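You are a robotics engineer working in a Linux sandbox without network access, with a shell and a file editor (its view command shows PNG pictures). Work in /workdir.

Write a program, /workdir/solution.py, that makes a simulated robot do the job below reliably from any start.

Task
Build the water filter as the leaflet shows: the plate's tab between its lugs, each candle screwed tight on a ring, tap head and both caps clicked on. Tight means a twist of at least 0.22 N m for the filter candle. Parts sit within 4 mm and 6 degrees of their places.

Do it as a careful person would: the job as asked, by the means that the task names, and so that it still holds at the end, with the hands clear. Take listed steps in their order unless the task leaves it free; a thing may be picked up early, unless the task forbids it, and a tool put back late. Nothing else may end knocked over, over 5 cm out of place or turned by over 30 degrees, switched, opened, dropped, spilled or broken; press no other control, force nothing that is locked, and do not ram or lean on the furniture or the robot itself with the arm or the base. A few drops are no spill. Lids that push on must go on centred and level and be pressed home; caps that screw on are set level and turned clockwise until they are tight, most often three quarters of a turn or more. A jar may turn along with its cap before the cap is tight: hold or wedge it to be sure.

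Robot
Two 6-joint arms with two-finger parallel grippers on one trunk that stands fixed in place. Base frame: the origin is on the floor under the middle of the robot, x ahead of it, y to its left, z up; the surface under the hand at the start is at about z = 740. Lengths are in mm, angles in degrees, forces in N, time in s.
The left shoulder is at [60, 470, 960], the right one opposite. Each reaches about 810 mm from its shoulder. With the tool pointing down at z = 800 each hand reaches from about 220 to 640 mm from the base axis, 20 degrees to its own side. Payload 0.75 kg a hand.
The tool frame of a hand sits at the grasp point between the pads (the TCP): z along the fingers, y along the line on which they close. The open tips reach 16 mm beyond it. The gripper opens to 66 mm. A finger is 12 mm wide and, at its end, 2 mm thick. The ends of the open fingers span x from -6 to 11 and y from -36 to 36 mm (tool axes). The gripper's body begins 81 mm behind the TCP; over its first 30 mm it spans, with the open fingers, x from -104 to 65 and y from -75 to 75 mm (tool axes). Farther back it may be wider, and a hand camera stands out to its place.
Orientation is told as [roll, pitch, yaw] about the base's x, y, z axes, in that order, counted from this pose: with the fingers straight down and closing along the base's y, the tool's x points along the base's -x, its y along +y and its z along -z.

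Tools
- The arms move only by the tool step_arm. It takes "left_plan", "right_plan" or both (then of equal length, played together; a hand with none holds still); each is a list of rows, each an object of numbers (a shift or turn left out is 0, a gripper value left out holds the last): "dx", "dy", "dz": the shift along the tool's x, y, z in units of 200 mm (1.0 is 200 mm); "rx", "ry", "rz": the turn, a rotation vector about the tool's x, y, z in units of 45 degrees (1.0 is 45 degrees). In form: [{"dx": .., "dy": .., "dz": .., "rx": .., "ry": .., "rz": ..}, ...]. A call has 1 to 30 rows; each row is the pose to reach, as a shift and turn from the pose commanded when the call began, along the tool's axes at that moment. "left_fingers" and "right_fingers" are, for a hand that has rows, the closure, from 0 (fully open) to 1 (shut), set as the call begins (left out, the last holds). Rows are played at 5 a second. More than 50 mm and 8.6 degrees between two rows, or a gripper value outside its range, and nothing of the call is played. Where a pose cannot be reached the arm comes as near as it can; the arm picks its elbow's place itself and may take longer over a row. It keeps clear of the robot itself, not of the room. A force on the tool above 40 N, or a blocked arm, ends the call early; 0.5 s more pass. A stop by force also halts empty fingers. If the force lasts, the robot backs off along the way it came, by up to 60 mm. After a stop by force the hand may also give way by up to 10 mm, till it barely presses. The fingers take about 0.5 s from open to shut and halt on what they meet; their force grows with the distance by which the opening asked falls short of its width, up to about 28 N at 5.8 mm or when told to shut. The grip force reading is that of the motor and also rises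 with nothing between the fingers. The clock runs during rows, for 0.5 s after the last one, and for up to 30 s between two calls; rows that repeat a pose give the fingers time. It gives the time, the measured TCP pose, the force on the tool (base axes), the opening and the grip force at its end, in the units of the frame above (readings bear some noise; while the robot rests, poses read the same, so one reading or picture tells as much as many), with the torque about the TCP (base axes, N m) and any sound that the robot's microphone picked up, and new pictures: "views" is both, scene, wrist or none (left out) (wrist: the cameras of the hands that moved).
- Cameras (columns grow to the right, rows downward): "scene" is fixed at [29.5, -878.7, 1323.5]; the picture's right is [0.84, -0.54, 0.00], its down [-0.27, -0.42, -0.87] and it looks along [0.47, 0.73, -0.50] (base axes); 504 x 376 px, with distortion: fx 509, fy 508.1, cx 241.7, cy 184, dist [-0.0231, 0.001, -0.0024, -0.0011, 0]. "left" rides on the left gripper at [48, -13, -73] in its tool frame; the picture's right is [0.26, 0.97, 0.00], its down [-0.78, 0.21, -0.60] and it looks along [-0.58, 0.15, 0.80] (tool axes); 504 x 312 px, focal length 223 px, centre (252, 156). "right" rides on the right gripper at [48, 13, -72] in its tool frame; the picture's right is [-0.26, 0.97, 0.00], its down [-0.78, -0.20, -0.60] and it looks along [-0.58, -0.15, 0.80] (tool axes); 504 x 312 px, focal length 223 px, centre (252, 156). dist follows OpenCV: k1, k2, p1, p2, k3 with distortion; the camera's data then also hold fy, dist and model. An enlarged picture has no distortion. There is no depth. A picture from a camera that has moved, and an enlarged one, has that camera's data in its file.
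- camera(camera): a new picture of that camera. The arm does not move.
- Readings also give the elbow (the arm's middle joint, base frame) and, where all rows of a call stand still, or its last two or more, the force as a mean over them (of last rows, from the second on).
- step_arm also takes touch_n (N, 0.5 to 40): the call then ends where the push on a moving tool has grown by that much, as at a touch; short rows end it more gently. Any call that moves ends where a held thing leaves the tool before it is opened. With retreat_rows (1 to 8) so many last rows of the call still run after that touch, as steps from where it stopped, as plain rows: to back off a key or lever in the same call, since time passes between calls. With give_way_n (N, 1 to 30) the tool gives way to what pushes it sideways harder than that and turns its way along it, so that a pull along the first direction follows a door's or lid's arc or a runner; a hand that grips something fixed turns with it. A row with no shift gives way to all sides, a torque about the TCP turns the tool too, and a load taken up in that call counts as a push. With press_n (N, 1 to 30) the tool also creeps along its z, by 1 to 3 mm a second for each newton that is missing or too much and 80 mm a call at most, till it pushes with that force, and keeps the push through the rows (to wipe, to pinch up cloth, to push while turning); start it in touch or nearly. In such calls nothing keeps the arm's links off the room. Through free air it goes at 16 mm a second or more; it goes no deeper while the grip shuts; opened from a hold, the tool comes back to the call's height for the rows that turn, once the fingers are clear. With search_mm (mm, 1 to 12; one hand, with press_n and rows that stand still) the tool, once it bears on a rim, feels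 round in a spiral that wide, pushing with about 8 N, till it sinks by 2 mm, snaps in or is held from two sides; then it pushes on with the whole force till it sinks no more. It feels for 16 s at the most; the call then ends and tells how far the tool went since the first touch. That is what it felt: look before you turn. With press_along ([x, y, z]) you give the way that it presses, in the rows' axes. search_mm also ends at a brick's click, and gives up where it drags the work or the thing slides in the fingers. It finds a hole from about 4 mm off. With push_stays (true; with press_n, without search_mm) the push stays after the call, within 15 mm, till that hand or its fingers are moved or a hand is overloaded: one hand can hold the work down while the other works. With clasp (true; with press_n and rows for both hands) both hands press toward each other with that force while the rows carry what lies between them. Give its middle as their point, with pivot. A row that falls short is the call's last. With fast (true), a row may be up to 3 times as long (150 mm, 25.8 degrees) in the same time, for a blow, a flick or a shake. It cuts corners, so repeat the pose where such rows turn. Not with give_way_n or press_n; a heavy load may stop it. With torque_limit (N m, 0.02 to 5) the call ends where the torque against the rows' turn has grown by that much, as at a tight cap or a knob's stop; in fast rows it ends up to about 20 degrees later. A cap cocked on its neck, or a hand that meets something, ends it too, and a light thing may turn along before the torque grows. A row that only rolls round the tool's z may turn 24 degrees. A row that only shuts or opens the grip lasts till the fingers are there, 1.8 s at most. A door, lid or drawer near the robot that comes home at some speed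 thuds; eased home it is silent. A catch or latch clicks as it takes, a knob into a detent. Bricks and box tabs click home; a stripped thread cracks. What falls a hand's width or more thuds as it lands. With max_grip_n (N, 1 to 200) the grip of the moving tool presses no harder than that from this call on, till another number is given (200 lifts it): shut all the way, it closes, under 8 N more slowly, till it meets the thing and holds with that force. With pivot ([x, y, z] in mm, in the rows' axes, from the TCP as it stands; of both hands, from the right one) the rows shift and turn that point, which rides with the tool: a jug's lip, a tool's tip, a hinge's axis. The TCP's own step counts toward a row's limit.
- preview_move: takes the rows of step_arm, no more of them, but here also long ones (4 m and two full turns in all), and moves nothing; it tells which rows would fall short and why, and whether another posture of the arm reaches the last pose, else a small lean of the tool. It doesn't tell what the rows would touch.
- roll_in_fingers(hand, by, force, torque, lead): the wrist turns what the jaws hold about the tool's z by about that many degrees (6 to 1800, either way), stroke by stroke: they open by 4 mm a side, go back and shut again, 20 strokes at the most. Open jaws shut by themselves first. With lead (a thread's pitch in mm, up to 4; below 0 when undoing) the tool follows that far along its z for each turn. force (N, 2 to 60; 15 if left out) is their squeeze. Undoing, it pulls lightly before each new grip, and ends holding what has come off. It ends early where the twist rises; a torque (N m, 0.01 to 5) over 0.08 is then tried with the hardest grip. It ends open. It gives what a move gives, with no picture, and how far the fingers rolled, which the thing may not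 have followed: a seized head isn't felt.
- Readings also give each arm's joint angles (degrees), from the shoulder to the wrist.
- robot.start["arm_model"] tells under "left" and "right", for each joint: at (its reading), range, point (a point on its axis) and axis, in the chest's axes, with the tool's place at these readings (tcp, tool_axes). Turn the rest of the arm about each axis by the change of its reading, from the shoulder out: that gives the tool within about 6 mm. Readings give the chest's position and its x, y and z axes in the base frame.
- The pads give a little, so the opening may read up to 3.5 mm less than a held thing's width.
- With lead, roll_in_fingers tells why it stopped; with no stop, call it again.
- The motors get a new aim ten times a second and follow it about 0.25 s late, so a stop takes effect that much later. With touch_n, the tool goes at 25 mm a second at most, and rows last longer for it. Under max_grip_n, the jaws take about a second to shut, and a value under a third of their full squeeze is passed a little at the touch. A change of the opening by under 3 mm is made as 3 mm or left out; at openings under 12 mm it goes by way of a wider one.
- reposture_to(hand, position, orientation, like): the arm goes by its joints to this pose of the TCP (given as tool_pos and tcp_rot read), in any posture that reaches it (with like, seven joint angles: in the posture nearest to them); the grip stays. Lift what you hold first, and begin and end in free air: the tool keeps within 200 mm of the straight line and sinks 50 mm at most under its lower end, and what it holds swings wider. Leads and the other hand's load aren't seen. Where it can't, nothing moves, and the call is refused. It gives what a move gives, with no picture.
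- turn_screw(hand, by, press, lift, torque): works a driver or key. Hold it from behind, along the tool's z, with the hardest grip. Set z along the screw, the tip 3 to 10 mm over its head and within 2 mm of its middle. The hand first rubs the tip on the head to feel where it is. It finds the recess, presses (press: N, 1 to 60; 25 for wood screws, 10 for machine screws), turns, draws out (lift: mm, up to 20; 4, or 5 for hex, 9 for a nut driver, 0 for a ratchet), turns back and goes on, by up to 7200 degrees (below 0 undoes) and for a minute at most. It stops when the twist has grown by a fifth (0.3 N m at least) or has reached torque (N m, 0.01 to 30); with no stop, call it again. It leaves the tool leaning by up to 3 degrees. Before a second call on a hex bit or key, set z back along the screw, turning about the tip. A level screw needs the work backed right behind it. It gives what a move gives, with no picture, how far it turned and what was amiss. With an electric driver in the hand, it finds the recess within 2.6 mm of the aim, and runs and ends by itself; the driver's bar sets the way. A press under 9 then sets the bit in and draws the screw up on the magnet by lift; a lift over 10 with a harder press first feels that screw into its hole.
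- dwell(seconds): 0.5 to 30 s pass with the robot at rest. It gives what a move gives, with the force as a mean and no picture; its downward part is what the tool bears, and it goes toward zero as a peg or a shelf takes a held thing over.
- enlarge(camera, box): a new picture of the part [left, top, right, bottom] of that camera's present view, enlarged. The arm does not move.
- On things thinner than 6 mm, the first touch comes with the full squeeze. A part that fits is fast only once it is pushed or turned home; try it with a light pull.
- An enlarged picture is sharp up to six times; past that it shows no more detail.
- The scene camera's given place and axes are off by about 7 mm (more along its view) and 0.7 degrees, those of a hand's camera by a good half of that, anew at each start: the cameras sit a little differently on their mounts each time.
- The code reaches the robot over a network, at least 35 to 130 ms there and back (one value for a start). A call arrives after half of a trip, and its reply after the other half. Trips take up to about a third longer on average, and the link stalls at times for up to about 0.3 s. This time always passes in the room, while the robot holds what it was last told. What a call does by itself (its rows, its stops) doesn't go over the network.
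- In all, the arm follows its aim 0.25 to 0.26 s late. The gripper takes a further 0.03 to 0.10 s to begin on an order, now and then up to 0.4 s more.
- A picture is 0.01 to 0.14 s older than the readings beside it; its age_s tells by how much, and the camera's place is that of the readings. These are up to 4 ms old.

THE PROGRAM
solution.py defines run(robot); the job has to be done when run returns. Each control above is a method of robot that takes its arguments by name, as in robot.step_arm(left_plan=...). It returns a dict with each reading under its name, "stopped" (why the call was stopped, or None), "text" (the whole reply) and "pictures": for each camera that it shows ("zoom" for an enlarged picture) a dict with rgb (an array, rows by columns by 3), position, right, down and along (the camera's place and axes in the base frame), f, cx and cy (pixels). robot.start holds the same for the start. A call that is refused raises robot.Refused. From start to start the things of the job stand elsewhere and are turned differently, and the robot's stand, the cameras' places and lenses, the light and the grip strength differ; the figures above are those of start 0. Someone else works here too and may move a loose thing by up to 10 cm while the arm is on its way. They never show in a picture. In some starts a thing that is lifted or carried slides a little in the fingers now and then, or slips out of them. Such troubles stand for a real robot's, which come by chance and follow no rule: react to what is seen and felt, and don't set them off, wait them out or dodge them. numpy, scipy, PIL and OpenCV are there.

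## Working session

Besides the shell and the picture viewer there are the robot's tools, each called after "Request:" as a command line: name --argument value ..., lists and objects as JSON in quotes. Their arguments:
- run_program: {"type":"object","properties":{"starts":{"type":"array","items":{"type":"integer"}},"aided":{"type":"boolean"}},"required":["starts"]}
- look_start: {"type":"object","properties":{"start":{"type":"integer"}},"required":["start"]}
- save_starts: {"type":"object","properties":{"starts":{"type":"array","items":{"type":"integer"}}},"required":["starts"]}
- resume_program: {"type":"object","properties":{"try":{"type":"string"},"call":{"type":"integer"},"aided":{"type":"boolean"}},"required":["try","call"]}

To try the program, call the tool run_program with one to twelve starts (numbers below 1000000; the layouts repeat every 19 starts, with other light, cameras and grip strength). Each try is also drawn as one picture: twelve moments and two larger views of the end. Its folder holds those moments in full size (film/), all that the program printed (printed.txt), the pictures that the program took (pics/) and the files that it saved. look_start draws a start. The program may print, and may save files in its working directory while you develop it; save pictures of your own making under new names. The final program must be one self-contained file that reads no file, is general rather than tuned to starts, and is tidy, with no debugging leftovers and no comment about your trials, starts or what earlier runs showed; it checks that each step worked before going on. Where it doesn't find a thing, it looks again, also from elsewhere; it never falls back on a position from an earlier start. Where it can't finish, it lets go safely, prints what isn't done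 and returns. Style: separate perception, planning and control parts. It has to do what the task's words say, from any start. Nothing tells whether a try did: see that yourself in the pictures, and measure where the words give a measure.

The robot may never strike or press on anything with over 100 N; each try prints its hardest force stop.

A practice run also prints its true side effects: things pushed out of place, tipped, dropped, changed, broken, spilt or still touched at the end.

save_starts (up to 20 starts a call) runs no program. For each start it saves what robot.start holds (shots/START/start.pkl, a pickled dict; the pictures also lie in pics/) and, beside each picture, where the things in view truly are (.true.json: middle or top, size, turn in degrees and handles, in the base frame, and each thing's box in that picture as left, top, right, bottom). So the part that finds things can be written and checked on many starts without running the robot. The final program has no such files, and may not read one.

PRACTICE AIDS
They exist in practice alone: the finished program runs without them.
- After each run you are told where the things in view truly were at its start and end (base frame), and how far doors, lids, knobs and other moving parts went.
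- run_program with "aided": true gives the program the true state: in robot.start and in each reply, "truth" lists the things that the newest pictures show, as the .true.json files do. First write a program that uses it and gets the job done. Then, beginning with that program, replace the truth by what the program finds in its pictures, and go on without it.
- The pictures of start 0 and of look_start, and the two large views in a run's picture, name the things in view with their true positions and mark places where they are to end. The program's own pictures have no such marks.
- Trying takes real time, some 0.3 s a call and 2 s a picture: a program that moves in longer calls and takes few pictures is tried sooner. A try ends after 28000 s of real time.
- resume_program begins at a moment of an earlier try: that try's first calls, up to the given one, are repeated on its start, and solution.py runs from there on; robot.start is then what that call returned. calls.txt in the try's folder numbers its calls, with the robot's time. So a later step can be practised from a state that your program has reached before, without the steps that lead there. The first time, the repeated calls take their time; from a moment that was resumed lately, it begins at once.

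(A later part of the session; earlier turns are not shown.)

```bash
cd /workdir; wc -l src2/*.py
```

```text
  179 src2/arm.py
   73 src2/calib.py
   25 src2/dev.py
   74 src2/exp1.py
   41 src2/fing.py
  160 src2/geom.py
   32 src2/harness.py
  140 src2/haul.py
   64 src2/kin.py
   75 src2/parts.py
  215 src2/plan.py
  206 src2/room.py
  333 src2/shapes.py
   67 src2/watch.py
  192 src2/work.py
 1876 total
```

```bash
cd /workdir/src2; cat geom.py shapes.py
```

```text
"""Builds the gravity water filter shown on the leaflet."""

import cv2
import numpy as np
from scipy.spatial.transform import Rotation

# =============================================================================
# Geometry. Lengths are in mm, angles in degrees, poses are 4x4 matrices.
# =============================================================================

UP = np.array([0.0, 0.0, 1.0])
FINGERS_DOWN = np.diag([-1.0, 1.0, -1.0])


class Setback(Exception):
    """A step went wrong in a way that a new look and a new try may mend."""


def vec(*values):
    return np.array(values, float)


def unit(v):
    v = np.asarray(v, float)
    return v / np.maximum(np.linalg.norm(v, axis=-1, keepdims=True), 1e-9)


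def norm(v):
    return float(np.linalg.norm(v))


def wrap(angle):
    return (angle + 180.0) % 360.0 - 180.0


def heading(v):
    return float(np.degrees(np.arctan2(v[1], v[0])))


def bearing(angle):
    return vec(np.cos(np.radians(angle)), np.sin(np.radians(angle)), 0.0)


def rot(rotation_vector):
    return cv2.Rodrigues(np.radians(np.asarray(rotation_vector, float)))[0]


def rot_x(angle):
    return rot([angle, 0.0, 0.0])


def rot_y(angle):
    return rot([0.0, angle, 0.0])


def rot_z(angle):
    return rot([0.0, 0.0, angle])


def rot_log(R):
    if np.trace(R) > 0.0:
        axis = vec(R[2, 1] - R[1, 2], R[0, 2] - R[2, 0], R[1, 0] - R[0, 1])
        return np.degrees(np.arctan2(norm(axis), np.trace(R) - 1.0)) * unit(axis)
    return np.degrees(Rotation.from_matrix(R).as_rotvec())


def angle_between(a, b):
    return float(np.degrees(np.arccos(np.clip(unit(a) @ unit(b), -1.0, 1.0))))


def rot_between(a, b):
    """The smallest rotation that takes direction a to direction b."""
    return rot(unit(np.cross(a, b)) * angle_between(a, b))


def pose(position=(0.0, 0.0, 0.0), R=None):
    T = np.eye(4)
    T[:3, 3] = position
    if R is not None:
        T[:3, :3] = R
    return T


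def inverse(T):
    return pose(-T[:3, :3].T @ T[:3, 3], T[:3, :3].T)


def apply(T, points):
    return np.asarray(points, float) @ T[:3, :3].T + T[:3, 3]


def place_of(T):
    return T[:3, 3].copy()


def axis_of(T):
    return T[:3, 2].copy()


def yaw_of(T):
    return heading(T[:3, 0])


def shifted(T, shift):
    return pose(T[:3, 3] + shift, T[:3, :3])


def turned(T, R, about):
    """Pose T after the rotation R about a point."""
    return pose(about + R @ (T[:3, 3] - about), R @ T[:3, :3])


def nudged(T, step, about):
    """Pose T after a shift and a turn about a point, both along the base axes."""
    return shifted(turned(T, rot(step[3:]), about), step[:3])


def slid(T, like):
    """Pose T after the level shift and the turn about the vertical that bring it nearest to another."""
    R = like[:3, :3] @ T[:3, :3].T
    return pose([*like[:2, 3], T[2, 3]], rot_z(heading([R[0, 0] + R[1, 1], R[1, 0] - R[0, 1]])) @ T[:3, :3])


def carried(lever):
    """The matrix that carries a small shift and turn over to a point at the end of a lever."""
    M = np.eye(6)
    M[:3, 3:] = np.radians(np.cross(np.eye(3), lever).T)
    return M


def along(T):
    """The matrix that takes a small shift and turn from the axes of a pose to those of the base."""
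    return np.kron(np.eye(2), T[:3, :3])


def stiffness_along(T, spread):
    """The information matrix, along the base axes, of a spread that is given along the axes of a pose."""
    return along(T) @ np.diag(np.asarray(spread, float) ** -2.0) @ along(T).T


def difference(A, B):
    """The shift and the turn, along the base axes, that take pose B to pose A."""
    return np.r_[A[:3, 3] - B[:3, 3], rot_log(A[:3, :3] @ B[:3, :3].T)]


def between(A, B, step, turn):
    """Even steps from pose A, which is left out, to pose B."""
    d = difference(B, A)
    count = int(max(norm(d[:3]) / step, norm(d[3:]) / turn)) + 1
    return [pose(A[:3, 3] + d[:3] * k / count, rot(d[3:] * k / count) @ A[:3, :3]) for k in range(1, count)] + [B]


def tool_axes(azimuth, tilt=0.0):
    """Fingers that lean from straight down towards the azimuth and close level."""
    return rot_z(azimuth) @ rot_y(-tilt) @ FINGERS_DOWN


def circle(radius, z=0.0, count=24):
    a = np.arange(count) * 2.0 * np.pi / count
    return np.c_[radius * np.cos(a), radius * np.sin(a), np.full(count, z)]
from geom import *

# =============================================================================
# Perception: pictures, shapes and their edges
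# =============================================================================

EDGE_CONTRAST = 12.0  # the step in grey levels that counts as half an edge
EDGE_WORTH = 0.2  # neighbouring edge points err together, so each counts for less than one


class View:
    """A picture without distortion, with its camera's pose and what hides parts of it."""

    def __init__(self, picture, camera_pose=None):
        self.f, self.cx, self.cy = float(picture["f"]), float(picture["cx"]), float(picture["cy"])
        rgb = np.asarray(picture["rgb"], np.uint8)
        if picture.get("dist") is not None:
            lens = np.array([[self.f, 0, self.cx - 0.5], [0, picture.get("fy", self.f), self.cy - 0.5], [0, 0, 1]])
            ideal = lens.copy()
            ideal[1, 1] = self.f
            rgb = cv2.undistort(rgb, lens, np.asarray(picture["dist"], float), None, ideal)
        if camera_pose is None:
            axes = np.c_[picture["right"], picture["down"], picture["along"]]
            camera_pose = pose(picture["position"], Rotation.from_matrix(axes).as_matrix())
        self.rgb, self.pose = rgb, camera_pose
        self.height, self.width = rgb.shape[:2]
        self.hidden = np.zeros(rgb.shape[:2], np.uint8)
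        self.blockers = []
        self.smooth = cv2.GaussianBlur(rgb.astype(np.float32), (0, 0), 0.7)

    @property
    def eye(self):
        return self.pose[:3, 3]

    def depth(self, points):
        return (np.asarray(points, float) - self.eye) @ self.pose[:3, 2]

    def project(self, points):
        local = (np.asarray(points, float) - self.eye) @ self.pose[:3, :3]
        return self.f * local[..., :2] / np.maximum(local[..., 2:], 1.0) + [self.cx, self.cy]

    def rays(self, pixels):
        flat = (np.asarray(pixels, float) - [self.cx, self.cy]) / self.f
        return np.concatenate([flat, np.ones_like(flat[..., :1])], -1) @ self.pose[:3, :3].T

    def on_level(self, pixels, z):
        rays = self.rays(pixels)
        return self.eye + rays * ((z - self.eye[2]) / np.minimum(rays[..., 2], -1e-3))[..., None]

    def shows(self, pixels, border=3):
        u, v = pixels[..., 0], pixels[..., 1]
        inside = (u > border) & (u < self.width - border) & (v > border) & (v < self.height - border)
        rows, columns = np.clip(v, 0, self.height - 1).astype(int), np.clip(u, 0, self.width - 1).astype(int)
        return inside & (self.hidden[rows, columns] == 0)

    def sees(self, points):
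        """Which points no other known thing stands in front of."""
        free = np.ones(len(points), bool)
        for shape, T in self.blockers:
            to_local = inverse(T)
            eye = apply(to_local, self.eye)
            rays = apply(to_local, points) - eye
            near = np.linalg.norm(np.cross(unit(rays), shape.centre - eye), axis=1) < shape.size
            if near.any() and not shape.clear:
                free[near] &= (1.0 - shape.cast(eye, rays[near])[0]) * np.linalg.norm(rays[near], axis=1) < 2.0
        return free

    def colours(self, pixels):
        grid = np.atleast_3d(pixels.reshape(len(pixels), -1, 2) - 0.5).astype(np.float32)
        found = cv2.remap(self.smooth, grid[..., 0], grid[..., 1], cv2.INTER_LINEAR, borderMode=cv2.BORDER_REPLICATE)
        return found.reshape(pixels.shape[:-1] + (3,))

    def box_round(self, points, margin):
        """The box of the view's own proportions that holds the points; None if that is about the whole view."""
        size = vec(self.width, self.height)
        pixels = np.clip(self.project(points), 0.0, size)
        border = margin * self.f / max(float(np.median(self.depth(points))), 30.0)
        low, high = pixels.min(0) - border, pixels.max(0) + border
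        share = max(((high - low) / size).max(), 1.0 / 6.0)
        if share > 0.9:
            return None
        corner = np.clip((low + high - size * share) / 2, 0.0, size * (1.0 - share))
        return np.r_[corner, corner + size * share]

    def hide(self, points, margin=1.0):
        """Marks the convex hull of these points as hiding what lies behind it."""
        points = points[self.depth(points) > 3.0]
        if len(points) < 3:
            return
        hull = cv2.convexHull(np.clip(self.project(points), -2e4, 2e4).astype(np.int32))
        cv2.fillConvexPoly(self.hidden, hull, 1)
        thickness = int(2 * margin * self.f / np.median(self.depth(points)))
        cv2.polylines(self.hidden, [hull], True, 1, int(np.clip(thickness, 1, 100)))


def creases(profile):
    """The corners of a profile that are sharp enough to show as a line."""
    corners = np.array(profile, float)
    slopes = [heading(step) for step in np.diff(corners, axis=0)]
    bends = [90.0] + [abs(wrap(b - a)) for a, b in zip(slopes, slopes[1:])] + [90.0]
    return [tuple(corner) for corner, bend in zip(corners, bends) if bend > 22.0 and corner[0] > 0]


class Shape:
    """A part's surface, made of upright bodies of revolution and boxes.

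    A lathe is (colour, (x, y) of its axis, profile of (radius, z) corners);
    a box is (colour, lowest corner, highest corner).
    """

    def __init__(self, lathes=(), boxes=(), clear=False):
        self.lathes, self.boxes, self.clear = lathes, boxes, clear
        bands = [(x, y, *a, *b) for _, (x, y), profile in lathes for a, b in zip(profile, profile[1:])]
        self.bands = np.array(bands, float).reshape(-1, 6)
        self.rings = np.array(sorted({(x, y, *corner) for _, (x, y), profile in lathes for corner in creases(profile)}), float)
        self.face_colours = np.array([c for c, _, profile in lathes for _ in profile[1:]] + [b[0] for b in boxes] + [""])
        corners = np.array([(i, j, k) for i in (0, 1) for j in (0, 1) for k in (0, 1)])
        pairs = [(a, b) for a in range(8) for b in range(a) if np.abs(corners[a] - corners[b]).sum() == 1]
        solids = [np.where(corners, high, low).astype(float) for _, low, high in boxes]
        self.lines = np.array([(s[a], s[b]) for s in solids for a, b in pairs], float).reshape(-1, 2, 3)
        self.hull = np.vstack([circle(r, z, 16) + [x, y, 0] for _, (x, y), profile in lathes for r, z in profile] + solids)
        self.centre = vec(0.0, 0.0, (self.hull[:, 2].min() + self.hull[:, 2].max()) / 2)
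        self.size = float(np.linalg.norm(self.hull - self.centre, axis=1).max())
        self.skin = self._skin(max(8.0, self.size / 6))

    def _skin(self, spacing):
        points = [self.lines.reshape(-1, 3), self.lines.mean(1)]
        for x, y, r0, z0, r1, z1 in self.bands:
            for share in np.linspace(0.0, 1.0, int(np.hypot(r1 - r0, z1 - z0) / spacing) + 2):
                r, z = r0 + share * (r1 - r0), z0 + share * (z1 - z0)
                points.append(circle(r, z, int(2 * np.pi * r / spacing) + 1) + [x, y, 0])
        points = np.vstack(points)
        return points[np.unique(np.round(points / spacing * 1.5), axis=0, return_index=True)[1]]

    def distance(self, points):
        """How far each point is from the surface."""
        x, y, r0, z0, r1, z1 = self.bands.T[:, None, :]
        r, z = np.hypot(points[:, :1] - x, points[:, 1:2] - y) - r0, points[:, 2:] - z0
        share = np.clip((r * (r1 - r0) + z * (z1 - z0)) / ((r1 - r0) ** 2 + (z1 - z0) ** 2), 0.0, 1.0)
        nearest = np.hypot(r - share * (r1 - r0), z - share * (z1 - z0)).min(1, initial=np.inf)
        for _, low, high in self.boxes:
            nearest = np.minimum(nearest, np.linalg.norm(points - np.clip(points, low, high), axis=1))
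        return nearest

    def cast(self, origin, rays):
        """For each ray the share of its length at which it first meets a face, and that face's number."""
        x, y, r0, z0, r1, z1 = self.bands.T[:, None, :]
        dx, dy, dz = rays.T[:, :, None]
        ox, oy, oz = origin[0] - x, origin[1] - y, origin[2]
        flat = np.abs(z1 - z0) < 1e-6
        with np.errstate(all="ignore"):
            slope = (r1 - r0) / np.where(flat, 1.0, z1 - z0)
            reach = r0 + slope * (oz - z0)
            a = dx * dx + dy * dy - (slope * dz) ** 2
            b = ox * dx + oy * dy - reach * slope * dz
            root = np.sqrt(b * b - a * (ox * ox + oy * oy - reach * reach))
            shares = np.full(a.shape, np.inf)
            for t in ((-b - root) / a, (-b + root) / a):
                z = oz + t * dz
                shares = np.where(((z - z0) * (z - z1) <= 0) & (t > 0) & (t < shares), t, shares)
            t = (z0 - oz) / dz
            r = np.hypot(ox + t * dx, oy + t * dy)
            shares = np.where(flat, np.where(((r - r0) * (r - r1) <= 0) & (t > 0), t, np.inf), shares)
            for _, low, high in self.boxes:
                t0, t1 = (low - origin) / rays, (high - origin) / rays
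                near, far = np.minimum(t0, t1).max(1), np.maximum(t0, t1).min(1)
                shares = np.c_[shares, np.where((near <= far) & (near > 0), near, np.inf)]
        first = shares.min(1)
        return first, np.where(np.isfinite(first), shares.argmin(1), -1)

    def edges(self, eye, spacing):
        """Points and tangents of the creases and outlines that can be seen from the eye."""
        points, tangents = [], []

        def add_line(a, b):
            count = int(round(norm(b - a) / spacing))
            if count:
                points.append(a + (b - a) * ((np.arange(count) + 0.5) / count)[:, None])
                tangents.append(np.tile(unit(b - a), (count, 1)))

        for x, y, r, z in self.rings:
            around = circle(1.0, 0.0, int(np.clip(2 * np.pi * r / spacing, 8, 160)))
            points.append(around * r + [x, y, z])
            tangents.append(np.c_[-around[:, 1], around[:, 0], around[:, 2]])
        for x, y, r0, z0, r1, z1 in self.bands:
            if abs(z1 - z0) > 1e-6:
                away = eye - [x, y, 0]
                cosine = (r0 + (r1 - r0) / (z1 - z0) * (eye[2] - z0)) / max(norm(away[:2]), 1e-6)
                for side in (-1, 1) if abs(cosine) < 1 else ():
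                    out = bearing(heading(away) + side * np.degrees(np.arccos(cosine)))
                    add_line(out * (r0 + 0.02) + [x, y, z0], out * (r1 + 0.02) + [x, y, z1])
        for a, b in self.lines:
            add_line(a, b)
        points, tangents = np.vstack(points), np.vstack(tangents)
        if self.clear:
            return points, tangents
        rays = points - eye
        seen = (1.0 - self.cast(eye, rays)[0]) * np.linalg.norm(rays, axis=1) < 0.3
        return points[seen], tangents[seen]


class Edges:
    """The edge points of a shape that one view shows, in the shape's own frame."""

    def __init__(self, shape, T, view, count=60):
        self.view = view
        eye = apply(inverse(T), view.eye)
        pixel = max(view.depth(apply(T, shape.centre)), 20.0) / view.f
        spacing = max(min(shape.size, 200 * pixel) * 2 * np.pi / count, 2.0 * pixel)
        self.points, self.tangents = shape.edges(eye, spacing)
        self.total = len(self.points)
        pixels, normals = self.in_picture(T)
        keep = view.shows(pixels + 2 * normals) & view.shows(pixels - 2 * normals) & (view.depth(apply(T, self.points)) > 10)
        keep &= view.sees(apply(T, self.points))
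        self.points, self.tangents = self.points[keep], self.tangents[keep]

    def in_picture(self, T):
        pixels = self.view.project(apply(T, self.points))
        along = unit(self.view.project(apply(T, self.points + 0.05 * self.tangents)) - pixels)
        return pixels, np.c_[-along[:, 1], along[:, 0]]

    def responses(self, T, reach):
        """How much of an edge the picture has at each step along each point's normal."""
        pixels, normals = self.in_picture(T)
        steps = np.arange(-reach - 2, reach + 3, dtype=float)
        along = np.c_[normals[:, 1], -normals[:, 0]][:, None]
        spots = pixels[:, None] + steps[None, :, None] * normals[:, None]
        left, middle, right = (self.view.colours(spots + k * along) for k in (-1.0, 0.0, 1.0))
        across = np.linalg.norm((left + middle + right)[:, 2:] - (left + middle + right)[:, :-2], axis=2) / 3
        lengthwise = np.linalg.norm(right - left, axis=2)[:, 1:-1]
        before, here, after = across[:, :-2], across[:, 1:-1], across[:, 2:]
        peak = (here >= before) & (here > after) & self.view.shows(spots[:, 2:-2], 1)
        offsets = steps[2:-2] + np.where(peak, 0.5 * (after - before) / np.maximum(2 * here - before - after, 1e-3), 0)
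        aligned = here ** 2 / (here ** 2 + (3.0 * lengthwise[:, 1:-1]) ** 2 + 1e-6)
        return pixels, normals, offsets, peak * aligned * here ** 2 / (here ** 2 + EDGE_CONTRAST ** 2)


class Fit:
    """A fitted pose, the mean response along its edges and the share of them that is in view.

    For the calibration it also holds what the picture alone tells: the pose of the shape's
    middle in the camera's frame, and the information matrix of that pose along the base axes.
    """

    def __init__(self, T, score, share, seen, information):
        self.pose, self.score, self.share, self.seen, self.information = T, score, share, seen, information


def edge_equations(edges, T, pivot, sigma):
    """Normal equations for a shift (mm) and a turn about the pivot (degrees), and the summed response."""
    view = edges.view
    if len(edges.points) < 3:
        return np.zeros((6, 6)), np.zeros(6), 0.0
    pixels, normals, offsets, strength = edges.responses(T, int(np.ceil(2.5 * sigma)))
    weights = strength * np.exp(-0.5 * (offsets / sigma) ** 2)
    total = weights.sum(1)
    miss = (weights * offsets).sum(1) / (total + 1e-6)
    trust = total / (total + 0.25) / (sigma ** 2 + (weights * offsets ** 2).sum(1) / (total + 1e-6) - miss ** 2)
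    world = apply(T, edges.points)
    flat = (pixels - [view.cx, view.cy]) / view.f
    pull = np.c_[normals, -(normals * flat).sum(1)] @ view.pose[:3, :3].T * (view.f / view.depth(world))[:, None]
    jacobian = np.c_[pull, np.radians(np.cross(world - pivot, pull))]
    weighted = jacobian.T * trust * EDGE_WORTH
    return weighted @ jacobian, weighted @ miss, float(weights.max(1).sum())


def fit_shape(shape, start, view, spread, reach=6.0, prior=None, pivot=None):
    """Moves a shape from the start pose till its edges lie on those in the view.

    spread tells how far the pose may be from the prior (the start, if left out), as three shifts of
    the pivot and three turns about it along the base axes, or as a whole information matrix.
    """
    prior = start if prior is None else prior
    pivot = shape.centre if pivot is None else pivot
    stiffness = np.diag(1.0 / np.asarray(spread, float) ** 2) if np.ndim(spread) == 1 else spread
    T, sigma = start, reach / 2.0
    while True:
        edges = Edges(shape, T, view)
        for _ in range(3):
            about = apply(T, pivot)
            information, pull, _ = edge_equations(edges, T, about, max(sigma, 0.8))
            drift = np.r_[about - apply(prior, pivot), rot_log(T[:3, :3] @ prior[:3, :3].T)]
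            T = nudged(T, np.linalg.solve(information + stiffness, pull - stiffness @ drift), about)
        if sigma <= 0.8:
            break
        sigma *= 0.62
    middle = T @ pose(shape.centre)
    information, pull, response = edge_equations(edges, T, place_of(middle), 0.9)
    information += np.diag(1.0 / vec(50, 50, 50, 10, 10, 10) ** 2)
    seen = inverse(view.pose) @ nudged(middle, np.linalg.solve(information, pull), place_of(middle))
    return Fit(T, response / max(len(edges.points), 12), len(edges.points) / max(edges.total, 1), seen, information)


def slide_search(shape, T, view, reach, keep=3):
    """Poses, best first, at which the shape's edges match when it is slid across the view by up to reach (mm)."""
    edges = Edges(shape, T, view)
    centre = apply(T, shape.centre)
    if len(edges.points) < 6:
        return [T]
    per_mm = view.f / max(view.depth(centre), 20.0)
    scale = min(1.0, 28.0 / (shape.size * per_mm), 45.0 / (reach * per_mm))
    span = int(np.ceil(reach * per_mm * scale))
    maps = direction_maps(view, scale)
    maps = np.pad(maps, ((0, 0), (span, span), (span, span)), constant_values=0.25)
    pixels, normals = edges.in_picture(T)
    bins = np.round(np.arctan2(normals[:, 1], normals[:, 0]) / np.pi * len(maps)).astype(int) % len(maps)
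    votes = np.zeros((2 * span + 1, 2 * span + 1), np.float32)
    for k, (u, v) in zip(bins, (pixels * scale).astype(int)):
        votes += maps[k, v:v + 2 * span + 1, u:u + 2 * span + 1]
    rows, columns = np.nonzero(votes >= cv2.dilate(votes, np.ones((5, 5))))
    best = np.argsort(-votes[rows, columns])[:keep]
    spot = view.project(centre)
    found = []
    for shift in (np.c_[columns, rows][best] - span) / scale:
        found.append(turned(T, rot_between(view.rays(spot), view.rays(spot + shift)), view.eye))
    return found


def direction_maps(view, scale, bins=12):
    """Edge responses of a shrunken view, one map for each direction of the edge's normal."""
    size = (int(np.ceil(view.width * scale)), int(np.ceil(view.height * scale)))
    small = cv2.GaussianBlur(cv2.resize(view.rgb, size, interpolation=cv2.INTER_AREA).astype(np.float32), (0, 0), 0.6)
    gx, gy = cv2.Sobel(small, cv2.CV_32F, 1, 0) / 4, cv2.Sobel(small, cv2.CV_32F, 0, 1) / 4
    xx, xy, yy = (gx * gx).sum(2), (gx * gy).sum(2), (gy * gy).sum(2)
    power = xx + yy + 1e-6
    strength = power / (power + (1.6 * EDGE_CONTRAST) ** 2)
    hidden = cv2.resize(view.hidden, size, interpolation=cv2.INTER_NEAREST) > 0
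    maps = []
    for a in np.arange(bins) * np.pi / bins:
        c, s = np.float32(np.cos(a)), np.float32(np.sin(a))
        aligned = (c * c * xx + 2 * c * s * xy + s * s * yy) / power
        maps.append(np.where(hidden, np.float32(0.25), cv2.GaussianBlur(strength * aligned ** 4, (0, 0), 0.6)))
    return np.array(maps)
```

```bash
cd /workdir/src2; cat parts.py fing.py kin.py
```

```text
from shapes import *

# =============================================================================
# The parts. Each part's frame has z = 0 at its foot; +x points to the tank's tap and the plate's tab.
# =============================================================================

TABLE_TOP, BOARD_TOP = 740.0, 752.0
BOARD_HALF = vec(170.0, 420.0)
SOCKET = vec(127.6, 0.0, 0.0)
STUDS = [bearing(a) * 46.0 for a in (60.0, 180.0, 300.0)]
STUD_PROFILE = [(5.9, 17.2), (5.9, 34.5), (5.2, 35.5), (5.2, 37.2), (0.0, 37.2)]

SHAPES = {
    "board": Shape(boxes=[("black", (*-BOARD_HALF, TABLE_TOP - BOARD_TOP), (*BOARD_HALF, 0.0))]),
    "tank": Shape(
        [("white", (0, 0), [(88.7, 3), (82, 72)]),
         ("blue", (0, 0), [(82, 72), (82, 78.8)]),
         ("white", (0, 0), [(82, 78.8), (82, 185), (78.6, 185), (78.6, 79), (0, 79)]),
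         ("white", SOCKET[:2], [(5.6, 67), (6.6, 80), (12.9, 91), (12.9, 125.4), (9.5, 125.4), (9.5, 111), (0, 111)]),
         ("white", SOCKET[:2], [(31.3, 5.2), (31.3, 14.3), (0, 14.3)])],
        [("blue", (80, -20.2, 171.5), (99.7, 20.2, 182.9)), ("blue", (87.7, -20.2, 182.9), (99.7, -13.8, 192.7)),
         ("blue", (87.7, 13.8, 182.9), (99.7, 20.2, 192.7)), ("white", (80, -39, 2), (164.5, 39, 5.2))]),
    "plate": Shape(
        [("blue", (0, 0), [(0, 0), (76, 0), (77, 9.6), (86, 9.6), (86, 25.7), (84.4, 25.7), (83, 17.2), (6.7, 17.2),
                           (6.7, 54), (5, 57), (0, 57)])]
        + [("white", stud[:2], STUD_PROFILE) for stud in STUDS],
        [("blue", (84, -11.7, 9.8), (103.7, 11.7, 16.3))]),
    "ring": Shape([("red", (0, 0), [(7.2, 0), (17, 0), (17, 4.6), (7.2, 4.6), (7.2, 0)])]),
    "barrel": Shape([("glass", (0, 0), [(78.5, 2), (82, 2), (82, 133), (78.5, 133)])], clear=True),
    "lid": Shape([("white", (0, 0), [(76, 0), (76, 8.4), (85, 8.4), (85, 13), (27.8, 13), (27.8, 29), (24.7, 29), (24.7, 7.4)])]),
    "strainer": Shape([("steel", (0, 0), [(0, 0), (21, 0), (23.4, 3), (23.4, 28), (28.2, 28), (28.2, 31.6), (23.5, 31.6),
                                          (23.5, 42), (20.4, 42), (20.4, 2), (0, 2)])]),
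    "candle": Shape([("white", (0, 0), [(6.5, 0), (24.5, 0), (24.5, 16.1), (23.9, 16.1)]),
                     ("beige", (0, 0), [(23.9, 16.1), (23.9, 86.8), (20.4, 97.2), (10, 101.8), (0, 103)])]),
    "dust cap": Shape([("blue", (0, 0), [(0, 0.4), (28, 0.4), (28, 11.7), (26, 16), (0, 16)])]),
    "tap head": Shape([("blue", (0, 0), [(0, 0), (8.5, 0), (8.5, 12.7), (14.7, 12.7), (14.7, 22.9), (11.5, 28), (0, 28)])]),
    "vent cap": Shape([("grey", (0, 0), [(0, 0), (11, 0), (11, 13.1), (8, 18), (0, 18)])]),
}

KEYED = ("board", "tank", "plate")

# What holds a part ready on the board, and how high it holds it.
HOLDERS = {"ring": (Shape([("", (0, 0), [(5.2, 0), (5.2, 16), (0, 16)])]), 8.0),
           "tap head": (Shape([("", (0, 0), [(13.5, 0), (13.5, 12.5), (0, 12.5)])]), 0.0)}

# The leans of a part's axis at which it can rest on a level top, besides upright.
OTHER_RESTS = {"candle": (90.5,), "strainer": (80.0, 180.0), "tap head": (90.0, 180.0), "vent cap": (90.0, 180.0),
               "dust cap": (180.0, 90.0), "barrel": (90.0,)}


class Seat:
    """Where a part sits on its carrier, how far it slides in, and how high it must be lifted to get there."""

    def __init__(self, kind, carrier, place, entry, rise=0.0, clicks=False):
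        self.kind, self.carrier, self.place, self.entry, self.clicks = kind, carrier, place, entry, clicks
        self.rise = max(rise, entry) + 25.0


LEAFLET = ([Seat("tap head", "tank", SOCKET + UP * 112.8, 13.0, clicks=True),
            Seat("plate", "tank", UP * 175.6, 10.0),
            Seat("vent cap", "plate", UP * 43.5, 14.0, clicks=True)]
           + [Seat("ring", "plate", stud + UP * 17.2, 20.0) for stud in STUDS]
           + [Seat("candle", "plate", stud + UP * 21.8, 16.0) for stud in STUDS]
           + [Seat("barrel", "plate", UP * 17.2, 9.0, rise=112.0),
              Seat("lid", "barrel", UP * 126.6, 9.0),
              Seat("strainer", "lid", UP * 1.0, 28.0),
              Seat("dust cap", "strainer", UP * 31.6, 11.0, clicks=True)])


def rest_pose(shape, spot, lean=0.0, yaw=0.0):
    """The pose of a shape that rests on a level top with its middle over the spot."""
    T = pose(R=rot_z(yaw) @ rot_y(lean))
    middle = apply(T, shape.centre)
    lowest = apply(T, shape.hull)[:, 2].min() if lean else 0.0
    return shifted(T, spot - [middle[0], middle[1], lowest])
from shapes import *


class Fingers:
    """The outline of a gripper's two fingers as its own camera sees them, in the tool frame."""

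    centre, size = vec(0.0, 0.0, 0.0), 45.0
    OUTLINE = [((-1.2, 0.0, 16.4), (-21.1, 5.4, -40.0), 20), ((-1.2, 0.0, 16.4), (8.9, 0.0, 16.4), 8),
               ((8.9, 1.2, 16.4), (17.4, 18.6, -25.0), 20)]
    SECTIONS = [(16.4, -1.2, 8.9, 0.0, 1.8), (-31.0, -17.5, 18.7, 1.0, 21.5), (-44.0, -22.0, 28.5, 1.5, 26.0),
                (-54.0, -24.0, 31.5, 1.5, 27.0), (-64.0, -22.0, 27.0, 1.5, 25.0)]

    def __init__(self, opening):
        self.opening = opening

    def _placed(self, points, side):
        return (np.asarray(points, float) + [0.0, self.opening / 2, 0.0]) * [1.0, side, 1.0]

    def edges(self, eye, spacing):
        points, tangents = [], []
        for side in (-1.0, 1.0):
            for start, end, count in self.OUTLINE:
                a, b = self._placed([start, end], side)
                points.append(a + (b - a) * (np.arange(1, count + 1) / (count + 1))[:, None])
                tangents.append(np.tile(unit(b - a), (count, 1)))
        return np.vstack(points), np.vstack(tangents)

    def pieces(self):
        """Convex pieces that together hold both fingers."""
        cuts = [[(x, y, z) for x in (x0, x1) for y in (y0, y1)] for z, x0, x1, y0, y1 in self.SECTIONS]
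        return [self._placed(a + b, side) for side in (-1.0, 1.0) for a, b in zip(cuts, cuts[1:])]


def sight_fingers(view, opening):
    """The fit of the fingers in a view whose pose is in the tool frame; None if they don't show."""
    fingers = Fingers(opening)
    stiffness = stiffness_along(view.pose, [3.0, 3.0, 8.0, 0.25, 0.25, 0.25])
    fits = [fit_shape(fingers, guess, view, stiffness, reach=16, prior=pose())
            for depth in (-14.0, -7.0, 0.0, 7.0, 14.0) for guess in slide_search(fingers, pose(view.pose[:3, 2] * depth), view, 12, 2)]
    best = max(fits, key=lambda fit: fit.score)
    return best if best.score > 0.5 else None
from geom import *

TOOL_IN_WRIST = np.array([[0.0, 0.0, 1.0], [0.0, 1.0, 0.0], [-1.0, 0.0, 0.0]])
JOINTS = [0, 1, 3, 4, 5, 6]


class Linkage:
    """Forward and inverse kinematics of one arm, sized from the robot's arm model.

    The joints are waist, shoulder, elbow, forearm twist, wrist bend and wrist roll, as they are read.
    offsets and base tell how the true arm differs from its readings.
    """

    def __init__(self, model, chest):
        points = np.array(model["point"], float)
        self.mirror = float(np.sign(model["axis"][0][2]))
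        self.shoulder = points[1] + chest
        self.limits = np.array(model["range"], float)[JOINTS]
        upper = points[3] - points[1]
        self.upper, self.fore = norm(upper), norm(points[5] - points[3])
        self.hand = norm(np.array(model["tcp"]) - points[5])
        ahead = upper @ bearing(self.mirror * model["at"][0])
        self.crook = np.degrees(np.arctan2(ahead, upper[2])) - model["at"][1]
        self.offsets, self.base = np.zeros(6), pose(self.shoulder)

    def chain(self, q):
        """The elbow, the wrist and the tool's pose at these joint angles."""
        q = q + self.offsets
        waist = self.base[:3, :3] @ rot_z(self.mirror * q[0])
        elbow = self.base[:3, 3] + waist @ rot_y(q[1] + self.crook)[:, 2] * self.upper
        R = waist @ rot_y(q[1] + q[2] - 90.0)
        wrist = elbow + R[:, 0] * self.fore
        R = R @ rot_x(self.mirror * q[3]) @ rot_y(q[4]) @ rot_x(self.mirror * q[5])
        return elbow, wrist, pose(wrist + R[:, 0] * self.hand, R @ TOOL_IN_WRIST)

    def forward(self, q):
        return self.chain(q)[2]

    def jacobian(self, q):
        """The TCP's shift and the tool's turn for a degree of each joint."""
        T = self.forward(q)
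        return np.array([difference(self.forward(q + step), T) for step in np.eye(6) * 0.01]).T / 0.01

    def inverse(self, T):
        """Joint angles with the elbow up and the wrist bent down; None if the arm is too short."""
        T = inverse(self.base) @ T
        to_wrist = T[:3, 3] - T[:3, 2] * self.hand
        span = norm(to_wrist)
        if not abs(self.upper - self.fore) + 1.0 < span < self.upper + self.fore:
            return None
        slant = np.degrees(np.arctan2(norm(to_wrist[:2]), to_wrist[2]))
        at_shoulder = np.degrees(np.arccos((self.upper ** 2 + span ** 2 - self.fore ** 2) / (2 * self.upper * span)))
        at_wrist = np.degrees(np.arccos((self.fore ** 2 + span ** 2 - self.upper ** 2) / (2 * self.fore * span)))
        waist, lift = heading(to_wrist), slant - at_shoulder - self.crook
        W = (rot_z(waist) @ rot_y(slant + at_wrist - 90.0)).T @ T[:3, :3] @ TOOL_IN_WRIST.T
        twist, bend, roll = np.degrees([np.arctan2(W[1, 0], -W[2, 0]), np.arccos(np.clip(W[0, 0], -1, 1)),
                                        np.arctan2(W[0, 1], W[0, 2])])
        m = self.mirror
        return vec(m * waist, lift, slant + at_wrist - lift, m * twist, bend, m * roll) - self.offsets

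    def levers(self, q):
        """How far (m) the elbow lies out from the shoulder, the wrist from the elbow and the TCP from the wrist."""
        elbow, wrist, tool = self.chain(q)
        return np.diff([self.shoulder, elbow, wrist, place_of(tool)], axis=0) @ bearing(self.mirror * q[0]) / 1000.0
```

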